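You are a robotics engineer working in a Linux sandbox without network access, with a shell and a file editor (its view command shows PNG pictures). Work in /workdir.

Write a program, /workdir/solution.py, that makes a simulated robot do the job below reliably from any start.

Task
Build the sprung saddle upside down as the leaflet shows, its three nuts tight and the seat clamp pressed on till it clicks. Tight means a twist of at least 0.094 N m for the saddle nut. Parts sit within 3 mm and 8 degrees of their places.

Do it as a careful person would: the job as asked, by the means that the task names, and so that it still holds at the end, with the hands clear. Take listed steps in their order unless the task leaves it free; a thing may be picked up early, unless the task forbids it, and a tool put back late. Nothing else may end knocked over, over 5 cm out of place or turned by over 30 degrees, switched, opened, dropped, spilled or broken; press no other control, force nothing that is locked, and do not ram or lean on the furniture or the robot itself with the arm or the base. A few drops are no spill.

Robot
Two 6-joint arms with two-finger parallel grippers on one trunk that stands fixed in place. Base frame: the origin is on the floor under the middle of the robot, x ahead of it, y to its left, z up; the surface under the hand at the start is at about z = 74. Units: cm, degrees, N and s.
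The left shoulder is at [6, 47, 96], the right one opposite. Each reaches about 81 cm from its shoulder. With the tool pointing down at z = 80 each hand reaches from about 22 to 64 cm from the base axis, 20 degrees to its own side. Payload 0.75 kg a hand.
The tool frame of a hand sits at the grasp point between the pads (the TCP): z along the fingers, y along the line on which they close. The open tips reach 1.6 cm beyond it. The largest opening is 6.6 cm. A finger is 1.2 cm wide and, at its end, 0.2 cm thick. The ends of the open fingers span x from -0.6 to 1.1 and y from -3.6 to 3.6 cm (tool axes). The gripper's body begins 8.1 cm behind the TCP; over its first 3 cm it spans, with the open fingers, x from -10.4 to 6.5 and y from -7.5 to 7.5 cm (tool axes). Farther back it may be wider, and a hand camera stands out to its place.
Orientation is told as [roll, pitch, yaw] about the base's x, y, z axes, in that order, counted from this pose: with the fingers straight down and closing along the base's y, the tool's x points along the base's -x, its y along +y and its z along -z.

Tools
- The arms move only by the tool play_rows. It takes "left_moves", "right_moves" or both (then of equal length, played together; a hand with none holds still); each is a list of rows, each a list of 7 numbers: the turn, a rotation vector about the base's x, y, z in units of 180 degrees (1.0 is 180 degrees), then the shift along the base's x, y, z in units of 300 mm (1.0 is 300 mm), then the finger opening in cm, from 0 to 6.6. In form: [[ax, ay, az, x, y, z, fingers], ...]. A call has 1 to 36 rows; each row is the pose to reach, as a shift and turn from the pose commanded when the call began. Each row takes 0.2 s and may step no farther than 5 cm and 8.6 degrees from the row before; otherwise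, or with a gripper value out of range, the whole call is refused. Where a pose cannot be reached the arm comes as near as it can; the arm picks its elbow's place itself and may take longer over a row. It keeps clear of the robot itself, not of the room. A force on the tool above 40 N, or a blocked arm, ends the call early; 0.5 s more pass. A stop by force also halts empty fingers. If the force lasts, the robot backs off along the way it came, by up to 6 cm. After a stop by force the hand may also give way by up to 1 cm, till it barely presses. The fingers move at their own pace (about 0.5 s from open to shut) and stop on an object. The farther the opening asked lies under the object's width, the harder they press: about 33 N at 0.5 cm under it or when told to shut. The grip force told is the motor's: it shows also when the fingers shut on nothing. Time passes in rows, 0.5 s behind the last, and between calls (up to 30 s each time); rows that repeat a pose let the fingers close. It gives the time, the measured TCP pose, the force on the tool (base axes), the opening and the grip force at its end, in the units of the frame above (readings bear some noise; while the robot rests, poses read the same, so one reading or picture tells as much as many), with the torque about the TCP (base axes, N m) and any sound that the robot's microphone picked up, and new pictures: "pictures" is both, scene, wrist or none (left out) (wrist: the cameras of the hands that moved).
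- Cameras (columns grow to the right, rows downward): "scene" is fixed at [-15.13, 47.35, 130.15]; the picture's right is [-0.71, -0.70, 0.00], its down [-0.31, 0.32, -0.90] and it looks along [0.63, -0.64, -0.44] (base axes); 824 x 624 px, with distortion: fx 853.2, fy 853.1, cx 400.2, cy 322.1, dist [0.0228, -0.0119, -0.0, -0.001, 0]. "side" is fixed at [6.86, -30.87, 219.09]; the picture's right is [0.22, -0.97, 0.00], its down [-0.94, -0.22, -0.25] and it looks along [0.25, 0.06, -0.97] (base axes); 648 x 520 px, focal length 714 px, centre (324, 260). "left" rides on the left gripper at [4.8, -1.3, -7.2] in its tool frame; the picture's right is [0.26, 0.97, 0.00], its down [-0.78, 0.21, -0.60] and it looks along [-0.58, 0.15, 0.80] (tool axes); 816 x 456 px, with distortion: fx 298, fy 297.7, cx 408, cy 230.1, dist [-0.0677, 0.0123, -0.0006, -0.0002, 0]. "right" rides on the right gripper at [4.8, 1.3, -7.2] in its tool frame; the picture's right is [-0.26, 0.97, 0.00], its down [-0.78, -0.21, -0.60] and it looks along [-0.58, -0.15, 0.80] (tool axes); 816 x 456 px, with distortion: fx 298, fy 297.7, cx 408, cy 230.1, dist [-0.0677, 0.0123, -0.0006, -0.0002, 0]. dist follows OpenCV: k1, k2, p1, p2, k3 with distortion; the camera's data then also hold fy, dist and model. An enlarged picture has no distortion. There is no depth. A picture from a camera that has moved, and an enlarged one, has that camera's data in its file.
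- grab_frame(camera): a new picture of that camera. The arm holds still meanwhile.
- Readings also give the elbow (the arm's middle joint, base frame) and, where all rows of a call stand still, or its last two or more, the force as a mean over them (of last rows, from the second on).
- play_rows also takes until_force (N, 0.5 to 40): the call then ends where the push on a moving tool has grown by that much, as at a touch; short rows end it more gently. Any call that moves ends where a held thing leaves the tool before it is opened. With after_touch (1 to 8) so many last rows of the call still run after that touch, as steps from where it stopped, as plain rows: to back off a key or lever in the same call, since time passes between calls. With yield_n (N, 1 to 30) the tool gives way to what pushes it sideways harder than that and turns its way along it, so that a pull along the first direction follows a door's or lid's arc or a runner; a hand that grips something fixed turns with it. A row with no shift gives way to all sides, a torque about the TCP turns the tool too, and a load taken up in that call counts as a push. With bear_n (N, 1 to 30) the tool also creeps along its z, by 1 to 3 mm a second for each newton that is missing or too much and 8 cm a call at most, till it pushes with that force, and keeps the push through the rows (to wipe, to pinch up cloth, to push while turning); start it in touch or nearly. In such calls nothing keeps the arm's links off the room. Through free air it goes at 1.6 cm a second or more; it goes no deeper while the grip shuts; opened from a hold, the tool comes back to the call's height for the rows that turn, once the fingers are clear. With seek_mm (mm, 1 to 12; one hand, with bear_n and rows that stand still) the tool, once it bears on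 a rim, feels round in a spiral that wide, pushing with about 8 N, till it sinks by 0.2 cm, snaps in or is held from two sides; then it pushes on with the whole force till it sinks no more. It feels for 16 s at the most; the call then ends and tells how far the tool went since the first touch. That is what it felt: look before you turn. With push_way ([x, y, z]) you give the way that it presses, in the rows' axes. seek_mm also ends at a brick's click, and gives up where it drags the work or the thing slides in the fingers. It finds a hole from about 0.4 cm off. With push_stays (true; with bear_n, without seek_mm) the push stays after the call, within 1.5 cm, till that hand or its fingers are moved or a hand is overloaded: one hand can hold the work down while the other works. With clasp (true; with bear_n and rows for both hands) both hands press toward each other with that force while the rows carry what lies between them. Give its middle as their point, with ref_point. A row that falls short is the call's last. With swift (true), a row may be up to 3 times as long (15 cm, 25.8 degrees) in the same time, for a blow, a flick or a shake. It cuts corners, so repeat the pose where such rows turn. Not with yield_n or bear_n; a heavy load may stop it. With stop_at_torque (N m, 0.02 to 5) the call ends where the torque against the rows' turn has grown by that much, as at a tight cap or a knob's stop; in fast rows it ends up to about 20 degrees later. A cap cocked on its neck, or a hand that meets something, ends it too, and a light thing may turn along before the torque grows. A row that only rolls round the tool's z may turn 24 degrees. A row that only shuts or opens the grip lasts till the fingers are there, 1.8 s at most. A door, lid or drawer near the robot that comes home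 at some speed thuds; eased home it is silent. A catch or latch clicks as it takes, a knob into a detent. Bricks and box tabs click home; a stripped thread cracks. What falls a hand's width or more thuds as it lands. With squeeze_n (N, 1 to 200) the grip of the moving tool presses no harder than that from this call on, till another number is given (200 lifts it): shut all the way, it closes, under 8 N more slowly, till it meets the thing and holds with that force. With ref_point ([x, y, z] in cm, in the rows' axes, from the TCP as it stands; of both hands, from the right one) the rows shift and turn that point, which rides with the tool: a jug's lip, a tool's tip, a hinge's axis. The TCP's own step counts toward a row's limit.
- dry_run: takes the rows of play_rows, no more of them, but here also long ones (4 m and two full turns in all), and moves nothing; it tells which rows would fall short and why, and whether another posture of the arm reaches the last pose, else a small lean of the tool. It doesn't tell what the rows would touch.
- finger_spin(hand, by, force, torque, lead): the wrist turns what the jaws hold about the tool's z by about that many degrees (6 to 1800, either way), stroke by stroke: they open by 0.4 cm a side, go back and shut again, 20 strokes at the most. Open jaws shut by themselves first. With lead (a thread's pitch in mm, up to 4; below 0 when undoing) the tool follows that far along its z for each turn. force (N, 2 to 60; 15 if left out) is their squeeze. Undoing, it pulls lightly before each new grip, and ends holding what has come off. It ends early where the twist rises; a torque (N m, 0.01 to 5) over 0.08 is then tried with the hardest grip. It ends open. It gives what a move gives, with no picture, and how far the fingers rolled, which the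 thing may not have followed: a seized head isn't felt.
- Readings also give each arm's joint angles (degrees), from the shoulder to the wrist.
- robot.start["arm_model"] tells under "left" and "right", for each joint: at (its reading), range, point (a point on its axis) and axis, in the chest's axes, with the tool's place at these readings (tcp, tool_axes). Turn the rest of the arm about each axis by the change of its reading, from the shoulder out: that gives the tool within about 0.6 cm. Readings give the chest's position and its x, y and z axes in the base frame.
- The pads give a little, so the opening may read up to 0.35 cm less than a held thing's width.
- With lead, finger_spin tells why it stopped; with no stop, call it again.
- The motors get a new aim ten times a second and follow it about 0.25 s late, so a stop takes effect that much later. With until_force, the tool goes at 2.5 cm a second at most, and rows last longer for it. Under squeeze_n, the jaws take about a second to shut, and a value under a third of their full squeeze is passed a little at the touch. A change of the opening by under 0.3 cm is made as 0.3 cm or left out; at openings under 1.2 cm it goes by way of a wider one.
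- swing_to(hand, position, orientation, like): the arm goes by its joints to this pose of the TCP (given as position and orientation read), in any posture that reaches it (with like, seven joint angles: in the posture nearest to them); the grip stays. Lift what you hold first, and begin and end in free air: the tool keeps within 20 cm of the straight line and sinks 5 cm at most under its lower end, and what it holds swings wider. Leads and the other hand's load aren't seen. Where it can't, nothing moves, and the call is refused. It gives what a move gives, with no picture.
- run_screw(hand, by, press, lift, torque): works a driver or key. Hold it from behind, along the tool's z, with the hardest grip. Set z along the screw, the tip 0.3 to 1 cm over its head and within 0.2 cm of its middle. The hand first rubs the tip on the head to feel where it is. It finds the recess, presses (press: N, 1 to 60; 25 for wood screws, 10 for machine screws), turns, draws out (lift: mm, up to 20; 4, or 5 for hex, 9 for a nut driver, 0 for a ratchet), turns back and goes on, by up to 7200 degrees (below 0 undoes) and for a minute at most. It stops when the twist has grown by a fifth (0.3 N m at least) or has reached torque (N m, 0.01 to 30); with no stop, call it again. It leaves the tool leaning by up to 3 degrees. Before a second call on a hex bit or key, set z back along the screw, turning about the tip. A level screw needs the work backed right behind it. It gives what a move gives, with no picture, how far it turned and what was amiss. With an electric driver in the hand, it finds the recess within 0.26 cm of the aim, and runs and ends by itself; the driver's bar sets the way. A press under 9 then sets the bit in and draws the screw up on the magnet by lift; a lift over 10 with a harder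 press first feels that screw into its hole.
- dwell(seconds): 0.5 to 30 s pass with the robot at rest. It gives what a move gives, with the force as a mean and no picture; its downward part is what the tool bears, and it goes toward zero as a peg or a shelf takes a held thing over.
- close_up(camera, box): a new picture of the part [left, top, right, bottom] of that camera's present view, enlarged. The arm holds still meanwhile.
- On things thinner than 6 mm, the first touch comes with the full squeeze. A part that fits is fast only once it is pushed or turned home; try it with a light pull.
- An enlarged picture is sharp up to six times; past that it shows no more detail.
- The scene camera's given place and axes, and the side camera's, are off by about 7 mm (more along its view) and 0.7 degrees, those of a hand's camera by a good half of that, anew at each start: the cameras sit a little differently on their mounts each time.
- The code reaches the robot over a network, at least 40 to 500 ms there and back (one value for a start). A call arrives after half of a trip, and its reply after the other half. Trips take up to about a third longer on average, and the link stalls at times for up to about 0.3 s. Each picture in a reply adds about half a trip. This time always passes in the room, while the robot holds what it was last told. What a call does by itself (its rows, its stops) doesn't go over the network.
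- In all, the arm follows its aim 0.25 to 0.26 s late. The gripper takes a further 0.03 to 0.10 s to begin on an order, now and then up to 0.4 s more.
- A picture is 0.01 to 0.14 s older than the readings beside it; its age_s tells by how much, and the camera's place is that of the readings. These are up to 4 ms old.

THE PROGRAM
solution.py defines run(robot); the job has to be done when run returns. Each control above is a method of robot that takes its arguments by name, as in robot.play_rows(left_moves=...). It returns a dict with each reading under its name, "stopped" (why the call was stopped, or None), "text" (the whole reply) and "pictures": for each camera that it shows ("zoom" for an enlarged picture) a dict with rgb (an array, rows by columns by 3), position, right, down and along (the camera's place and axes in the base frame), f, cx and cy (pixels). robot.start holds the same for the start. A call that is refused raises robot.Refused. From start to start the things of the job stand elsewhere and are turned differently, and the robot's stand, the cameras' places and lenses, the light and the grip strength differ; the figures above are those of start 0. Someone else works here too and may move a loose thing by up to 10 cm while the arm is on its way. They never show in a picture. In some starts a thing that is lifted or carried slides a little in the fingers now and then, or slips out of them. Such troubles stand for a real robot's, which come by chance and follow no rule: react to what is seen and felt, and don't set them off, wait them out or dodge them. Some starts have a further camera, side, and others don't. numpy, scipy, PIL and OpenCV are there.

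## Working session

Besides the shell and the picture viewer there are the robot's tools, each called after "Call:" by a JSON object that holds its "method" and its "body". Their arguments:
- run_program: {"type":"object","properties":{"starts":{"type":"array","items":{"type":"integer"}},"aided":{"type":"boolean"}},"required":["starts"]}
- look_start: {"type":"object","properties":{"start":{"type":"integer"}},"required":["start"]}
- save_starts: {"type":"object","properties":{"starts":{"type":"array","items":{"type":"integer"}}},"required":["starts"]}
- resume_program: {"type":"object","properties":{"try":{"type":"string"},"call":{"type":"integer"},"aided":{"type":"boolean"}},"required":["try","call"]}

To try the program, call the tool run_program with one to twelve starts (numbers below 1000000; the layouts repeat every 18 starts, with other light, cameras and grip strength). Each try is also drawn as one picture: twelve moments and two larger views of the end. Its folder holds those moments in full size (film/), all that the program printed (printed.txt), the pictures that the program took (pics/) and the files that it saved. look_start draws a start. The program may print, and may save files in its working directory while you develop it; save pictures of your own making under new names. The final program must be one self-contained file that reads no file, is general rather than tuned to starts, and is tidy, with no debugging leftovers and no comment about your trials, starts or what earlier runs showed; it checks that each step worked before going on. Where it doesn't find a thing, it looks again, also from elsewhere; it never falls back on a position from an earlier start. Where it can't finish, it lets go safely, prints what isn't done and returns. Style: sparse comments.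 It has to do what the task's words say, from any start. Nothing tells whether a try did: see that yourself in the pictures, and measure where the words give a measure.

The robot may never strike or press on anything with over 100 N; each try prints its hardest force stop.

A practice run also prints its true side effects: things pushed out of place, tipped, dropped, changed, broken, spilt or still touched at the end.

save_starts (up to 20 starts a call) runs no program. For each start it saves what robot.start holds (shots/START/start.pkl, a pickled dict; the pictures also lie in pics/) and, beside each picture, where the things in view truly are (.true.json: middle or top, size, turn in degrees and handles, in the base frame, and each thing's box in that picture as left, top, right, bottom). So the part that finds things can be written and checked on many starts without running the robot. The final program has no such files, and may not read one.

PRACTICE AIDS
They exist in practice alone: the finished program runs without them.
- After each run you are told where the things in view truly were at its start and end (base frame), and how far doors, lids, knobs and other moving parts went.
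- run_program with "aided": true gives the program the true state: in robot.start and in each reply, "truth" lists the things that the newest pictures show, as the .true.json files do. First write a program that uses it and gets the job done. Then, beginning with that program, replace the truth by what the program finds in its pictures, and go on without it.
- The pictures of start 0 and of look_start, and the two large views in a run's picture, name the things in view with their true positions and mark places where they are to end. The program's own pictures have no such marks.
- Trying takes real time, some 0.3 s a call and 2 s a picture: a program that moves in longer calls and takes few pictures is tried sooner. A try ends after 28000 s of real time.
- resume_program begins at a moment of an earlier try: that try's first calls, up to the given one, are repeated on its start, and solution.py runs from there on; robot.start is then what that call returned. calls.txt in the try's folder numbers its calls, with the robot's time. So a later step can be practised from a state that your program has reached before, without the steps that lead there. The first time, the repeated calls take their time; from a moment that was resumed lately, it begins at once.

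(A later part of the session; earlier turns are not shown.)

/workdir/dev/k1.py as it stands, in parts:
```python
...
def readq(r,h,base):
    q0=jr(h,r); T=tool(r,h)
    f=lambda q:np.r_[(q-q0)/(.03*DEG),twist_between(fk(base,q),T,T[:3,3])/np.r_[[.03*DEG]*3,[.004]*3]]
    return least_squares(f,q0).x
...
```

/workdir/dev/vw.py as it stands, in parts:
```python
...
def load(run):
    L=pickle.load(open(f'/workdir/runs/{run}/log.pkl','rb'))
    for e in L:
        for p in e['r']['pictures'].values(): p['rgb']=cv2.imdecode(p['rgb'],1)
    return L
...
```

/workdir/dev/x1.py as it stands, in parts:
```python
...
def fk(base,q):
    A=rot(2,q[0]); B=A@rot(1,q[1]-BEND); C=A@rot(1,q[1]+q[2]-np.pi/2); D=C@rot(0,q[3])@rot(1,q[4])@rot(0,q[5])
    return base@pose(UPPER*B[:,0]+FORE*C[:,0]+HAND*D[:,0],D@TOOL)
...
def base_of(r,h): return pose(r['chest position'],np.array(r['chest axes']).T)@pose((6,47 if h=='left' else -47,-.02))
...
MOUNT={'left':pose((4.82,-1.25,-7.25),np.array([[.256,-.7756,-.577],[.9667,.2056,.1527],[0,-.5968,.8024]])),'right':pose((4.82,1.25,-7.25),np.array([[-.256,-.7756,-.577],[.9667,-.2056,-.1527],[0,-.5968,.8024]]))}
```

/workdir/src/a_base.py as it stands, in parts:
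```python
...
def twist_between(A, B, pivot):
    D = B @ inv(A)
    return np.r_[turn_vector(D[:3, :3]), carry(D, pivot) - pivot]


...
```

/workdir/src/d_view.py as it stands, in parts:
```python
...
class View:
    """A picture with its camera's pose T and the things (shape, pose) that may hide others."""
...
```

View /tmp/a.png

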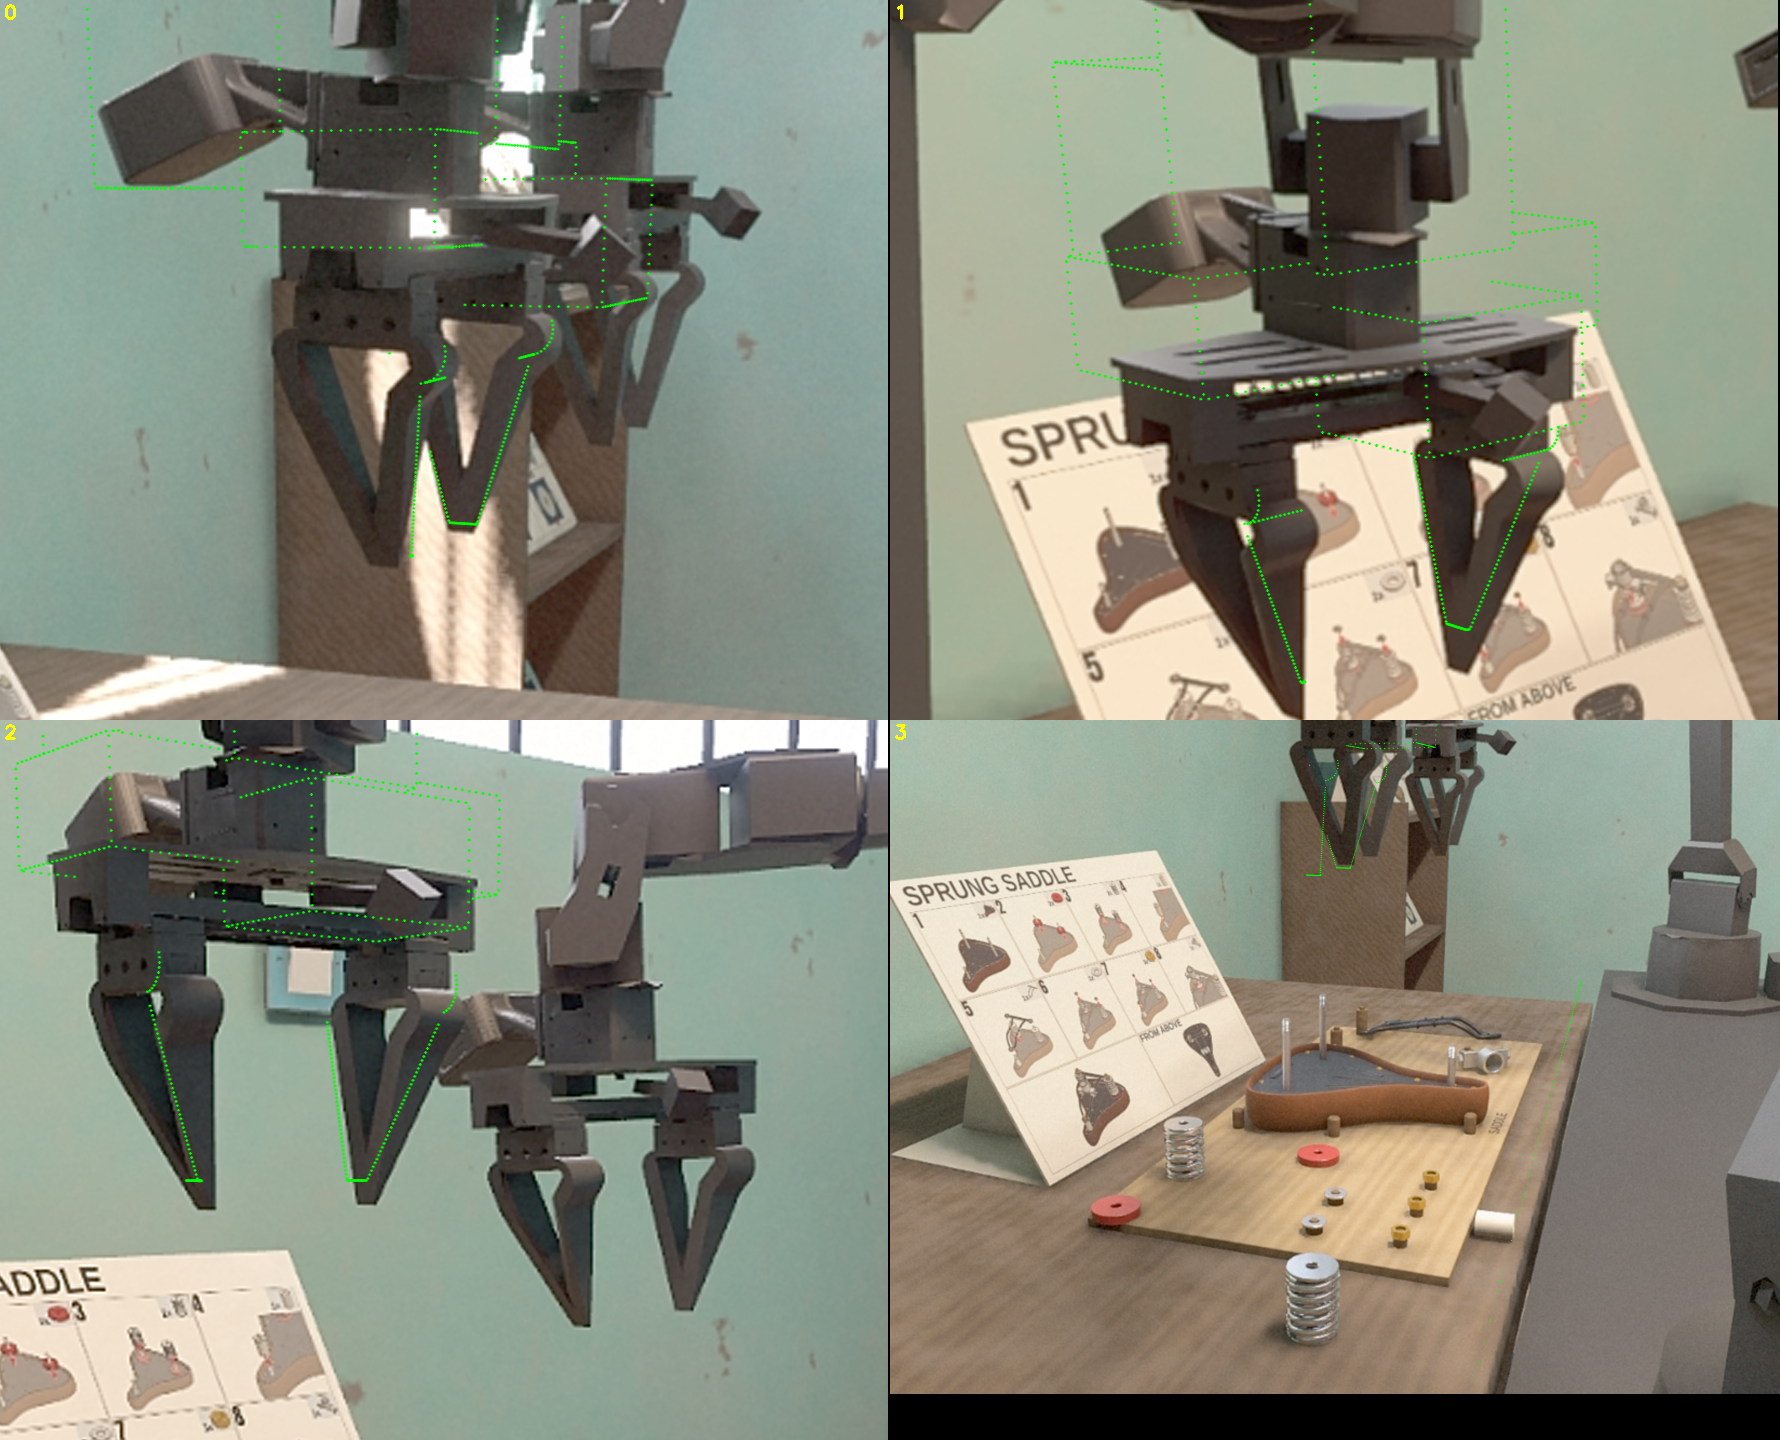

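```bash
cd /workdir/dev; python - <<'E'
from k1 import *
np.set_printoptions(precision=4)
for n in(1,13):
    L=load(f'006_start{n}'); k=0
    for h in('left','right'):
        base=base_of(L[0]['r'],h); M=[]
        for i,e in enumerate(L):
            if h in e['r']['pictures']:
                p=e['r']['pictures'][h]; M.append(twist_between(MOUNT[h],inv(fk(base,readq(e['last'],h,base)))@View(p).T,MOUNT[h][:3,3]))
        M=np.array(M); M[:,:3]/=DEG; print(n,h,M[0],np.median(M,0),M.std(0))
i=[i for i,e in enumerate(L) if e['tag']=='clampz'][0]
for e in L[i-1:i+1]:
    for p in e['r']['pictures'].values(): print({k:v for k,v in p.items() if k!='rgb'})
print(L[0]['r'].keys())
E
```

```text
1 left [-0.0223 -0.008   0.0356  0.0367 -0.0637 -0.0408] [-0.0223 -0.0268  0.035   0.0315 -0.0532 -0.014 ] [0.0463 0.0276 0.0281 0.0384 0.0327 0.0209]
1 right [ 0.0611 -0.0474  0.0574 -0.0449  0.0592  0.0168] [ 0.0284 -0.0314  0.0393 -0.0082  0.0329  0.0217] [0.0466 0.0516 0.0265 0.0441 0.0452 0.0189]
13 left [ 0.0143 -0.0235 -0.0201 -0.0419 -0.0377 -0.0144] [ 0.0143 -0.0352 -0.0486  0.0088 -0.0378 -0.015 ] [0.0466 0.0382 0.0307 0.0346 0.027  0.0197]
13 right [ 0.0932 -0.0993 -0.0315  0.1186  0.0163  0.0764] [ 0.0335 -0.0385 -0.0337  0.0705  0.0284  0.0602] [0.0695 0.0668 0.034  0.0531 0.0469 0.0196]
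{'position': array([ 38.52, -28.92,  93.08]), 'right': array([ 0.8877, -0.3645, -0.2814]), 'down': array([-0.3403, -0.931 ,  0.1324]), 'along': array([-0.3102, -0.0217, -0.9505]), 'f': 298.0, 'cx': 408.0, 'cy': 230.1, 'fy': 297.7, 'dist': array([-0.0677,  0.0123, -0.0006, -0.0002,  0.    ]), 'model': 'radial', 'age_s': 0.031}
{'position': array([ 38.52, -28.92,  93.07]), 'right': array([ 0.8876, -0.3645, -0.2815]), 'down': array([-0.3403, -0.931 ,  0.1324]), 'along': array([-0.3103, -0.0217, -0.9504]), 'f': 1003.3, 'cx': 443.0, 'cy': 527.2, 'age_s': 0.051}
dict_keys(['stopped', 'text', 't', 'left_position', 'left_orientation', 'left_ft_force', 'left_wrist_torque', 'left_opening', 'left_finger_force', 'left_joint angles', 'left_elbow', 'right_position', 'right_orientation', 'right_ft_force', 'right_wrist_torque', 'right_opening', 'right_finger_force', 'right_joint angles', 'right_elbow', 'chest position', 'chest axes', 'truth', 'arm_model', 'pictures'])
```

```bash
cd /workdir; ls -la . src dev runs | head -120; wc -l src/*.py; cat src/a_base.py src/b_shape.py
```

```text
.:
total 36
drwxr-xr-x  8 agent agent 4096 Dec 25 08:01 .
drwxr-xr-x 22 root  root  4096 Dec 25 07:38 ..
drwxr-xr-x  3 agent agent 4096 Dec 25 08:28 dev
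drwxr-xr-x  2 agent agent 4096 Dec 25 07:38 pics
drwxr-xr-x 14 agent agent 4096 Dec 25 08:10 runs
drwxr-xr-x 20 agent agent 4096 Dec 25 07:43 shots
-rw-r--r--  1 agent agent 2378 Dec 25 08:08 solution.py
drwxr-xr-x  2 agent agent 4096 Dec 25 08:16 src
drwxr-xr-x  3 agent agent 4096 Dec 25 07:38 start0

dev:
total 112
drwxr-xr-x 3 agent agent 4096 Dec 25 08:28 .
drwxr-xr-x 8 agent agent 4096 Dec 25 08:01 ..
drwxr-xr-x 2 agent agent 4096 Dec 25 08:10 __pycache__
-rw-r--r-- 1 agent agent 2664 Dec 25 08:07 ba.py
-rw-r--r-- 1 agent agent 1886 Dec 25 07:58 cam0.py
-rw-r--r-- 1 agent agent  366 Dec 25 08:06 f1.py
-rw-r--r-- 1 agent agent 1010 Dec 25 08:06 f2.py
-rw-r--r-- 1 agent agent 2445 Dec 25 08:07 f3.py
-rw-r--r-- 1 agent agent  834 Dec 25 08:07 f4.py
-rw-r--r-- 1 agent agent 1233 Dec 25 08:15 f5.py
-rw-r--r-- 1 agent agent 4461 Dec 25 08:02 geo1.py
-rw-r--r-- 1 agent agent  464 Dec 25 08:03 geo2.py
-rw-r--r-- 1 agent agent 1000 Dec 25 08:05 geo3.py
-rw-r--r-- 1 agent agent 3883 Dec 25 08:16 geo4.py
-rw-r--r-- 1 agent agent  873 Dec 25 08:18 geo5.py
-rw-r--r-- 1 agent agent  863 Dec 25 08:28 h1.py
-rw-r--r-- 1 agent agent 1952 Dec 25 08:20 k1.py
-rw-r--r-- 1 agent agent 1045 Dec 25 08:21 k2.py
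-rw-r--r-- 1 agent agent  750 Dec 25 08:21 k3.py
-rw-r--r-- 1 agent agent 1146 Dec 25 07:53 kin0.py
-rw-r--r-- 1 agent agent 1076 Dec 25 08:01 lib.py
-rw-r--r-- 1 agent agent 1521 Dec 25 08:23 p1.py
-rw-r--r-- 1 agent agent 3586 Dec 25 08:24 p2.py
-rw-r--r-- 1 agent agent 2155 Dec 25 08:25 p3.py
-rw-r--r-- 1 agent agent  852 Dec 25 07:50 vw.py
-rw-r--r-- 1 agent agent 2301 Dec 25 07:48 x0.py
-rw-r--r-- 1 agent agent 3702 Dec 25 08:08 x1.py

runs:
total 56
drwxr-xr-x 14 agent agent 4096 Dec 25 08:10 .
drwxr-xr-x  8 agent agent 4096 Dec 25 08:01 ..
drwxr-xr-x  4 agent agent 4096 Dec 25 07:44 002_start0
drwxr-xr-x  4 agent agent 4096 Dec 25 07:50 003_start0
drwxr-xr-x  4 agent agent 4096 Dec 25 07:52 004_start1
drwxr-xr-x  4 agent agent 4096 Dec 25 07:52 004_start2
drwxr-xr-x  4 agent agent 4096 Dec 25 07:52 004_start3
drwxr-xr-x  4 agent agent 4096 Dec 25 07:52 004_start4
drwxr-xr-x  4 agent agent 4096 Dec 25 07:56 005_start0
drwxr-xr-x  4 agent agent 4096 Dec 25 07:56 005_start15
drwxr-xr-x  4 agent agent 4096 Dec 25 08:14 006_start1
drwxr-xr-x  4 agent agent 4096 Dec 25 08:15 006_start13
drwxr-xr-x  4 agent agent 4096 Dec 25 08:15 006_start3
drwxr-xr-x  4 agent agent 4096 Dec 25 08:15 006_start5

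src:
total 36
drwxr-xr-x 2 agent agent 4096 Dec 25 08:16 .
drwxr-xr-x 8 agent agent 4096 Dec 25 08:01 ..
-rw-r--r-- 1 agent agent 1948 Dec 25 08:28 a_base.py
-rw-r--r-- 1 agent agent 5163 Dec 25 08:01 b_shape.py
-rw-r--r-- 1 agent agent 6586 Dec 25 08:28 c_models.py
-rw-r--r-- 1 agent agent 6457 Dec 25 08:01 d_view.py
   83 src/a_base.py
  109 src/b_shape.py
  131 src/c_models.py
  139 src/d_view.py
  462 total
"""Builds the sprung saddle: both hand cameras locate everything by fitting shape models to edges."""
import itertools

import cv2
import numpy as np
from scipy.interpolate import CubicSpline
from scipy.spatial import ConvexHull
from scipy.spatial.transform import Rotation

cv2.setNumThreads(1)
X, Y, Z = np.eye(3)
DEG = np.pi / 180
norm = np.linalg.norm


class Trouble(Exception):
    """A step did not work out."""


def unit(v):
    v = np.asarray(v, float)
    return v / (norm(v, axis=-1, keepdims=True) + 1e-12)


def turn(vector):
    return Rotation.from_rotvec(vector).as_matrix()


def turn_vector(R):
    return Rotation.from_matrix(R).as_rotvec()


def pose(p=(0, 0, 0), R=None):
    T = np.eye(4)
    T[:3, 3] = p
    if R is not None:
        T[:3, :3] = R
    return T


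def spin(axis, degrees):
    return pose(R=turn(np.asarray(axis, float) * degrees * DEG))


def inv(T):
    return pose(-T[:3, 3] @ T[:3, :3], T[:3, :3].T)


def carry(T, points):
    return np.asarray(points, float) @ T[:3, :3].T + T[:3, 3]


def shifted(T, by):
    return pose(T[:3, 3] + by, T[:3, :3])


def nudged(T, twist, pivot):
    """T turned by twist[:3] about the pivot and shifted by twist[3:]."""
    R = turn(twist[:3])
    return pose(pivot - R @ pivot + twist[3:], R) @ T


def twist_between(A, B, pivot):
    D = B @ inv(A)
    return np.r_[turn_vector(D[:3, :3]), carry(D, pivot) - pivot]


def swing(a, b):
    """The shortest rotation that takes direction a to b."""
    return turn(unit(np.cross(a, b)) * np.arctan2(norm(np.cross(a, b)), np.dot(a, b)))


def angle(a, b):
    return np.arctan2(norm(np.cross(a, b)), np.dot(a, b)) / DEG


def stiffness(turn_sd, shift_sd):
    """Information matrix of a pose that is known to so many degrees and centimetres."""
    return np.diag(1 / np.r_[np.ones(3) * turn_sd * DEG, np.ones(3) * shift_sd] ** 2)


def corners(xs, ys, zs):
    return np.array(list(itertools.product(xs, ys, zs)), float)


# ---------------------------------------------------------------- shapes

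class Shape:
    """Rods and convex blocks that hide what is behind them, with the edges that a camera sees."""

    def __init__(self, step):
        self.step = step
        self.rods, self.blocks = [], []
        self.lines, self.flanks = np.zeros((0, 7)), np.zeros((0, 8))

    def line(self, points, weight=1.0, closed=False, step=None):
        points = np.asarray(points, float)
        if closed:
            points = np.vstack([points, points[:1]])
        way = np.r_[0, np.cumsum(norm(np.diff(points, axis=0), axis=1))]
        n = max(1, round(way[-1] / (step or self.step)))
        at = (np.arange(n) + 0.5) * way[-1] / n
        k = np.searchsorted(way, at) - 1
        along = unit(points[k + 1] - points[k])
        rows = np.c_[points[k] + along * (at - way[k])[:, None], along, np.full(n, weight)]
        self.lines = np.vstack([self.lines, rows])
        return self

    def ring(self, centre, axis, r, weight=1.0):
        n = max(12, round(2 * np.pi * r / self.step))
        a = (np.arange(n) + 0.5) * 2 * np.pi / n
        u = unit(np.cross(axis, [0.37, 0.81, 0.45]))
        v = np.cross(unit(axis), u)
        c, s = np.cos(a)[:, None], np.sin(a)[:, None]
        self.lines = np.vstack([self.lines, np.c_[centre + r * (c * u + s * v), c * v - s * u, np.full(n, weight)]])
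        return self

    def rod(self, a, b, r, hole=0.0, rims=(1.0, 1.0), flank=1.0):
        a, b = np.asarray(a, float), np.asarray(b, float)
        axis = unit(b - a)
        self.rods.append((a, axis, norm(b - a), r))
        for end, weight in zip((a, b), rims):
            if weight:
                self.ring(end, axis, r, weight)
            if hole:
                self.ring(end, axis, hole)
        if flank:
            n = max(1, round(norm(b - a) / self.step))
            middles = a + np.outer((np.arange(n) + 0.5) / n, b - a)
            self.flanks = np.vstack([self.flanks, np.c_[middles, np.tile([*axis, r, flank], (n, 1))]])
        return self

    def block(self, corners):
        self.blocks.append(np.unique(np.round(ConvexHull(corners).equations, 5), axis=0))
        return self

    def prism(self, outline, by, weights=(1.0, 1.0, 1.0)):
        outline = np.asarray(outline, float)
        self.block(np.vstack([outline, outline + by]))
        for a, b in zip(outline, np.roll(outline, -1, 0)):
            for ends, weight in zip(((a, b), (a + by, b + by), (a, a + by)), weights):
                if weight:
                    self.line(ends, weight)
        return self

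    def box(self, low, high, weights=(1.0, 1.0, 1.0)):
        (x0, y0, z0), (x1, y1, z1) = low, high
        return self.prism([[x0, y0, z0], [x1, y0, z0], [x1, y1, z0], [x0, y1, z0]], Z * (z1 - z0), weights)

    def edges(self, eye):
        """Rows of point, tangent and weight, with the flanks of rods as seen from the eye."""
        middle, axis, r, weight = np.split(self.flanks, [3, 6, 7], axis=1)
        out = eye - middle
        out -= axis * (out * axis).sum(1, keepdims=True)
        lean = np.minimum(r / (norm(out, axis=1, keepdims=True) + 1e-9), 1)
        out = unit(out)
        side = np.cross(axis, out) * np.sqrt(1 - lean ** 2)
        return np.vstack([self.lines] + [np.c_[middle + r * (out * lean + s * side), axis, weight] for s in (1, -1)])

    def hides(self, points, eye, grow=-0.02):
        """Which points cannot be seen from the eye."""
        way = eye - points
        hidden = np.zeros(len(points), bool)
        for a, axis, length, r in self.rods:
            h, dh = (points - a) @ axis, way @ axis
            p, d = points - a - np.outer(h, axis), way - np.outer(dh, axis)
            A, B = (d * d).sum(1) + 1e-12, (p * d).sum(1)
            root = B * B - A * ((p * p).sum(1) - (r + grow) ** 2)
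            half = np.sqrt(np.maximum(root, 0))
            dh = np.where(abs(dh) < 1e-9, 1e-9, dh)
            t0, t1 = (-grow - h) / dh, (length + grow - h) / dh
            enter = np.maximum(np.maximum((-B - half) / A, np.minimum(t0, t1)), 0)
            leave = np.minimum(np.minimum((-B + half) / A, np.maximum(t0, t1)), 1)
            hidden |= (root > 0) & (enter < leave)
        for planes in self.blocks:
            rate = way @ planes[:, :3].T
            t = -(points @ planes[:, :3].T + planes[:, 3] - grow) / np.where(abs(rate) < 1e-9, 1e-9, rate)
            outward = rate > -1e-9
            hidden |= np.where(outward, 0, t).max(1, initial=0) < np.where(outward, t, 1).min(1, initial=1)
        return hidden

    def clearance(self, points):
        """Distance of each point from the shape, never overrated."""
        gap = np.full(points.shape[:-1], 99.0)
        for a, axis, length, r in self.rods:
            h = (points - a) @ axis
            out = np.sqrt(np.maximum(((points - a) ** 2).sum(-1) - h * h, 0)) - r
            end = np.maximum(-h, h - length)
            gap = np.minimum(gap, np.where((out > 0) & (end > 0), np.hypot(out, end), np.maximum(out, end)))
        for planes in self.blocks:
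            gap = np.minimum(gap, (points @ planes[:, :3].T + planes[:, 3]).max(-1))
        return gap
```

```bash
cd /workdir; cat src/c_models.py src/d_view.py
```

```text
# ---------------------------------------------------------------- models
# Everything is placed in the board's frame: its middle is the origin, heights count from the floor.

TABLE, BOARD_TOP, PLATE, TIP = 74.0, 74.9, 78.5, 1.6
STUDS = {"left": np.array([7.2, 6.8, 86.1]), "right": np.array([7.2, -4.8, 86.1]), "nose": np.array([-8.8, 1.0, 83.1])}
NUT_PEGS = [np.array([-10.5, y, 75.7]) for y in (18.0, 23.5, 29.0)]
WASHER_PEGS = [np.array([-3.5, y, 75.7]) for y in (23.5, 29.0)]


def finger(side):
    def corner(front, outer, z):
        back = TIP - z
        return np.array([0.87 + 0.204 * back if front else -0.12 - 0.338 * back,
                         side * (0.092 * back + outer * (0.146 + 0.336 * back)), z])

    shape = Shape(0.15).block([corner(front, outer, z) for front in (0, 1) for outer in (0, 1) for z in (TIP, -5)])
    shape.block(corners((-2.9, 2.75), (side * 0.6, side * 2.6), (-5, -8)))
    shape.line([corner(0, 0, -4), corner(0, 0, TIP)]).line([corner(1, 1, TIP), corner(1, 1, -3.8)])
    shape.line([corner(0, 0, TIP), corner(1, 0, TIP), corner(1, 1, TIP)], step=0.05)
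    return shape.rod((1.91, side * 0.6, -5.02), (1.91, side * 2.55, -5.02), 0.89, rims=(0, 0.3))


def fingers(opening, T=np.eye(4)):
    return [(shape, T @ pose((0, side * opening / 2, 0))) for side, shape in FINGERS.items()]


def gripper_body():
    shape = Shape(1.0)
    for spans in (((-3, 3), (-7.5, 7.5), (-8.1, -11.3)), ((-10.6, 0), (-2.6, 2.6), (-9.8, -16)),
                  ((2, 6.8), (-3, 3), (-6.3, -10)), ((-3.5, 3.5), (-3.5, 3.5), (-11, -23))):
        shape.block(corners(*spans))
    return shape


def hexagon(r):
    return r * np.array([[np.cos(a), np.sin(a), 0] for a in np.arange(6) * 60 * DEG])


def board():
    shape = Shape(0.3).block(corners((-15, 15), (-32.5, 32.5), (TABLE, BOARD_TOP)))
    shape.line([(x, y, BOARD_TOP) for x, y in ((-15, -32.5), (15, -32.5), (15, 32.5), (-15, 32.5))], closed=True, step=0.5)
    pegs = [(x, 1 + side * y, 76.83, 0.58) for x, y in ((11.5, 8.76), (1.41, 7.89), (-11.46, 2.72)) for side in (1, -1)]
    pegs += [(*peg, 0.55) for peg in NUT_PEGS] + [(*peg, 0.7) for peg in WASHER_PEGS]
    for x, y, z, r in pegs:
        shape.rod((x, y, BOARD_TOP), (x, y, z), r, rims=(1, 0.3))
    for x, y, z in ((9.7, -17.7, 78.5), (9.7, -29.3, 78.5), (-6.3, -23.5, 75.7)):
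        shape.rod((x, y, BOARD_TOP), (x, y, z), 0.8).rod((x, y, z), (x, y, z + 0.4), 0.37, rims=(0, 0.5), flank=0)
    return shape


def saddle():
    shape = Shape(0.2)
    rivets = [(10.73, 5.2), (10.85, -1.88), (9.51, 9.22), (9.81, -6.82), (7.39, 9.75), (8.03, -7.83), (3.49, 8.0),
              (4.3, -6.61), (-0.89, 4.43), (0.04, -3.22), (-5.76, 2.42), (-4.86, -0.64), (-9.52, 2.04), (-8.9, -0.1),
              (-11.25, 1.67), (-11.08, 0.24)]
    for x, y in rivets:
        shape.ring(np.array([x, y, 78.63]), Z, 0.26)
    for top in STUDS.values():
        shape.rod((*top[:2], PLATE), top - 0.1 * Z, 0.4, rims=(0.3, 0), flank=0.5).ring(top, Z, 0.31)
    for a, b in (((-6.6, 1), (4, 1)), ((-1, 2.58), (4, 4.42)), ((-1, -0.58), (4, -2.42)), ((10, 3.8), (10, -1.8))):
        for side in (0.3, -0.3):
            shape.line(np.c_[[a, b], [PLATE, PLATE]] + side * np.cross(Z, unit([*np.subtract(b, a), 0])), 0.3, step=0.4)
    half = np.array([(11.43, 0), (11.34, 2.72), (11.04, 5.5), (10.52, 7.45), (9.77, 8.8), (8.37, 9.5), (6.71, 9.42),
                     (4.82, 8.84), (2.89, 7.65), (0.88, 6.08), (-1.06, 4.45), (-2.77, 3.25), (-4.67, 2.52),
                     (-6.79, 2.03), (-9.16, 1.84), (-10.97, 1.62), (-12.04, 1.15), (-12.58, 0)])
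    knots = np.vstack([half, half[-2::-1] * [1, -1]]) + [0.22, 1.0]
    way = np.r_[0, np.cumsum(norm(np.diff(knots, axis=0), axis=1) ** 0.5)]
    rim, at = CubicSpline(way, knots, bc_type="periodic"), np.linspace(0, way[-1], 160, endpoint=False)

    def loop(out, z):
        return np.c_[rim(at) + out * unit(rim(at, 1))[:, ::-1] * [1, -1], np.full(len(at), z)]

    shape.line(loop(0, 79.28), closed=True, step=0.4).line(loop(0.29, 79.28), 0.5, closed=True, step=0.4)
    loops = np.array([loop(0.08, PLATE), loop(0.08, 79.25), loop(0.24, 79.25), loop(0.5, 76.5)])
    for i in range(0, len(at), 5):
        shape.block(loops[:, [i, (i + 5) % len(at)]].reshape(-1, 3))
    for outline in (((11.2, 6), (8.2, 9.3), (5.2, 8.5), (-2.3, 3)), ((-2, 2.3), (-12, 1.5))):
        shape.block([(x, 1 + side * y, z) for x, y in outline for side in (1, -1) for z in (75.5, PLATE)])
    return shape


def leaflet():
    face = np.array([[-9.65, -21, TABLE], [-9.65, 21, TABLE], [3.75, 21, 100.5], [3.75, -21, 100.5]])
    return Shape(0.8).line(face, closed=True).block(np.vstack([face, face[:2] + 19.3 * X]))


def rail_frame():
    shape = Shape(0.2).box((-0.58, -4.8, 0.08), (0.58, 4.8, 0.42), (0.5, 1, 0))
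    for eye in FRAME_EYES:
        shape.rod(eye, eye + 0.5 * Z, 1.17, 0.48)
    rail = np.array([(0, 3.44, 0.26), (-1.3, 2.88, 0.3), (-2.6, 2.42, 0.29), (-4, 2.22, 0.29), (-10.7, 2.2, 0.29),
                     (-11.8, 2.15, -0.23), (-13, 1.93, -1.12), (-14.1, 1.45, -2.14), (-15.1, 0.91, -2.46)])
    for side in (1, -1):
        for a, b in itertools.pairwise(rail * [1, side, 1]):
            shape.rod(a, b, 0.32, rims=(0, 0))
        for x in (-6.17, -8.61):
            shape.rod((x - 0.09, side * 2.2, 0.29), (x + 0.09, side * 2.2, 0.29), 0.52, rims=(0.5, 0.5))
    return shape


def seat_clamp():
    shape = Shape(0.15).box((-2.97, -0.98, -0.77), (2.97, 0.98, -0.24)).rod(-0.24 * Z, 1.75 * Z, 1.45)
    shape.ring(1.75 * Z, Z, 1.11)
    for side in (1, -1):
        jaw = [(side * x, -0.98, z) for x, z in ((2.98, -0.77), (2.98, -1.72), (2.77, -1.72), (2.63, -1.43), (2.63, -0.77))]
        shape.prism(jaw, 1.96 * Y, (1, 1, 0.5))
        shape.prism(hexagon(0.66)[:, ::-1] + [side * 3.11, 0, -0.97], side * 0.33 * X, (0.5, 0.5, 0.5))
    return shape


def coil_spring():
    shape = Shape(0.15).rod(-2.2 * Z, 2.2 * Z, 1.77, rims=(0, 0), flank=0.5)
    for side in (1, -1):
        shape.rod(side * 2.28 * Z, side * 2.5 * Z, 1.69, rims=(0.4, 1), flank=0).ring(side * 2.5 * Z, Z, 0.49, 1.5)
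    return shape


def hex_nut():
    shape = Shape(0.08).prism(hexagon(0.755) - 0.32 * Z, 0.64 * Z, (1, 1, 0.5))
    return shape.ring(0.32 * Z, Z, 0.42).ring(-0.32 * Z, Z, 0.42)


def disc(r, height, hole, step):
    return Shape(step).rod(-height / 2 * Z, height / 2 * Z, r, hole, flank=height > 0.5)


FINGERS = {side: finger(side) for side in (1, -1)}
FRAME_EYES = np.array([(0, 5.8, 0), (0, -5.8, 0), (-16, 0, -2.8)])
BODY, BOARD, SADDLE, LEAFLET = gripper_body(), board(), saddle(), leaflet()


# ---------------------------------------------------------------- pictures

class View:
    """A picture with its camera's pose T and the things (shape, pose) that may hide others."""

    def __init__(self, picture):
        self.rgb = picture["rgb"]
        u, _, v = np.linalg.svd(np.column_stack([picture["right"], picture["down"], picture["along"]]))
        self.T = pose(picture["position"], u @ v)
        self.f = np.array([picture["f"], picture.get("fy", picture["f"])])
        self.centre = np.array([picture["cx"], picture["cy"]])
        self.dist = np.zeros(5) if picture.get("dist") is None else np.asarray(picture["dist"], float)
        self.size = np.array(self.rgb.shape[1::-1])
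        self.tone = np.sqrt(cv2.GaussianBlur(self.rgb.astype(np.float32), (0, 0), 0.7) + 8) * 20
        self.screens = []

    @property
    def eye(self):
        return self.T[:3, 3]

    def lens(self, x):
        k1, k2, p1, p2 = self.dist[:4]
        a, b = x[..., 0], x[..., 1]
        r = np.minimum(a * a + b * b, 4.0)
        gain = 1 + r * (k1 + r * k2)
        bent = np.stack([a * gain + 2 * p1 * a * b + p2 * (r + 2 * a * a),
                         b * gain + 2 * p2 * a * b + p1 * (r + 2 * b * b)], -1)
        return bent * self.f + self.centre

    def pixel(self, points):
        p = (points - self.eye) @ self.T[:3, :3]
        return self.lens(p[..., :2] / np.maximum(p[..., 2:], 1e-3))

    def ray(self, pixels):
        x = (pixels - self.centre) / self.f
        for _ in range(12):
            x = x + (pixels - self.lens(x)) / self.f
        return np.concatenate([x, np.ones_like(x[..., :1])], -1) @ self.T[:3, :3].T

    def at_height(self, pixels, z):
        ray = self.ray(np.asarray(pixels, float))
        return self.eye + ray * (z - self.eye[2]) / np.minimum(ray[..., 2:], -1e-3)

    def inside(self, pixels, margin=3):
        return ((pixels > margin) & (pixels < self.size - 1 - margin)).all(-1)

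    def sees(self, points, grow=0.05):
        seen = self.inside(self.pixel(points))
        for shape, T in self.screens:
            back = inv(T)
            seen[seen] = ~shape.hides(carry(back, points[seen]), carry(back, self.eye), grow)
        return seen

    def outline(self, things):
        """The visible edge samples of things: points, tangents, weights."""
        rows = []
        for shape, T in things:
            e = shape.edges(carry(inv(T), self.eye))
            rows.append(np.c_[carry(T, e[:, :3]), e[:, 3:6] @ T[:3, :3].T, e[:, 6]])
        rows = np.vstack(rows)
        rows = rows[self.sees(rows[:, :3])]
        for shape, T in things:
            back = inv(T)
            rows = rows[~shape.hides(carry(back, rows[:, :3]), carry(back, self.eye))]
        return rows[:, :3], rows[:, 3:6], rows[:, 6]

    def normals(self, points, tangents):
        at = self.pixel(points)
        along = unit(self.pixel(points + 0.01 * tangents) - at)
        return at, np.stack([-along[..., 1], along[..., 0]], -1)

    def probe(self, at, normal, reach):
        """Offsets and strengths of the three clearest edges that cross each normal."""
        steps = np.arange(-reach - 2, reach + 3)
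        along = normal[:, ::-1] * [1, -1]
        strips = []
        for side in (-1.2, 0, 1.2):
            grid = ((at + side * along)[:, None] + steps[:, None] * normal[:, None]).astype(np.float32)
            strips.append(cv2.remap(self.tone, grid[..., 0], grid[..., 1], cv2.INTER_LINEAR,
                                    borderMode=cv2.BORDER_REPLICATE))
        mean = sum(strips) / 3
        slope = norm(mean[:, 2:] - mean[:, :-2], axis=2) / 2
        skew = norm(strips[2] - strips[0], axis=2)[:, 2:-2] / 2.4
        before, mid, after = slope[:, :-2], slope[:, 1:-1], slope[:, 2:]
        strength = np.where((mid > before) & (mid >= after), np.maximum(mid - 1.5 * skew, 0), 0)
        offset = steps[2:-2] + np.clip(0.5 * (before - after) / np.minimum(before - 2 * mid + after, -1e-6), -0.5, 0.5)
        best = np.argsort(-strength, axis=1)[:, :3]
        return np.take_along_axis(offset, best, 1), np.take_along_axis(strength, best, 1)


def clearness(strength):
    return strength ** 2 / (strength ** 2 + 6.0 ** 2)


class Fit:
    """Moves things together until their edges lie on those of the pictures.

    prior is the information on the twist about the pivot; reaches are the search widths in pixels.
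    """

    def __init__(self, views, things, pivot, prior, reaches=(12, 6, 3, 3), start=None):
        self.twist = np.zeros(6) if start is None else np.array(start, float)
        self.pivot, self.score, self.count = pivot, 0.0, 0
        self.info = np.zeros((6, 6))
        for reach in reaches:
            rows = [self.measure(view, things, reach) for view in views]
            J, offset, strength, weight = (np.concatenate(a) for a in zip(*rows))
            self.count = len(J)
            if self.count < 8:
                self.score = 0.0
                return
            step = np.zeros(6)
            for width in np.geomspace(reach * 0.6, max(reach * 0.2, 0.6), 5):
                miss = offset - (J @ step)[:, None]
                vote = clearness(strength) / (1 + (miss / width) ** 2) ** 2
                pick = vote.argmax(1)[:, None]
                target, w = (np.take_along_axis(a, pick, 1)[:, 0] for a in (offset, vote))
                w = w * weight / (4 * width ** 2)
                self.info = (J.T * w) @ J
                step = np.linalg.solve(self.info + prior, (J.T * w) @ target - prior @ self.twist)
            self.twist = twist_between(np.eye(4), nudged(self.move, step, pivot + self.twist[3:]), pivot)
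            miss = offset - (J @ step)[:, None]
            self.score = np.average((clearness(strength) * np.exp(-(miss / 1.5) ** 2)).max(1), weights=weight)

    @property
    def move(self):
        return nudged(np.eye(4), self.twist, self.pivot)

    def measure(self, view, things, reach):
        move = self.move
        points, tangents, weight = view.outline([(shape, move @ T) for shape, T in things])
        if not len(points):
            return np.zeros((0, 6)), np.zeros((0, 3)), np.zeros((0, 3)), weight
        at, normal = view.normals(points, tangents)
        pull = np.stack([((view.pixel(points + 0.01 * axis) - at) * normal).sum(1) / 0.01 for axis in (X, Y, Z)], 1)
        J = np.c_[np.cross(points - self.pivot - self.twist[3:], pull), pull]
        return (J, *view.probe(at, normal, reach), weight)
```

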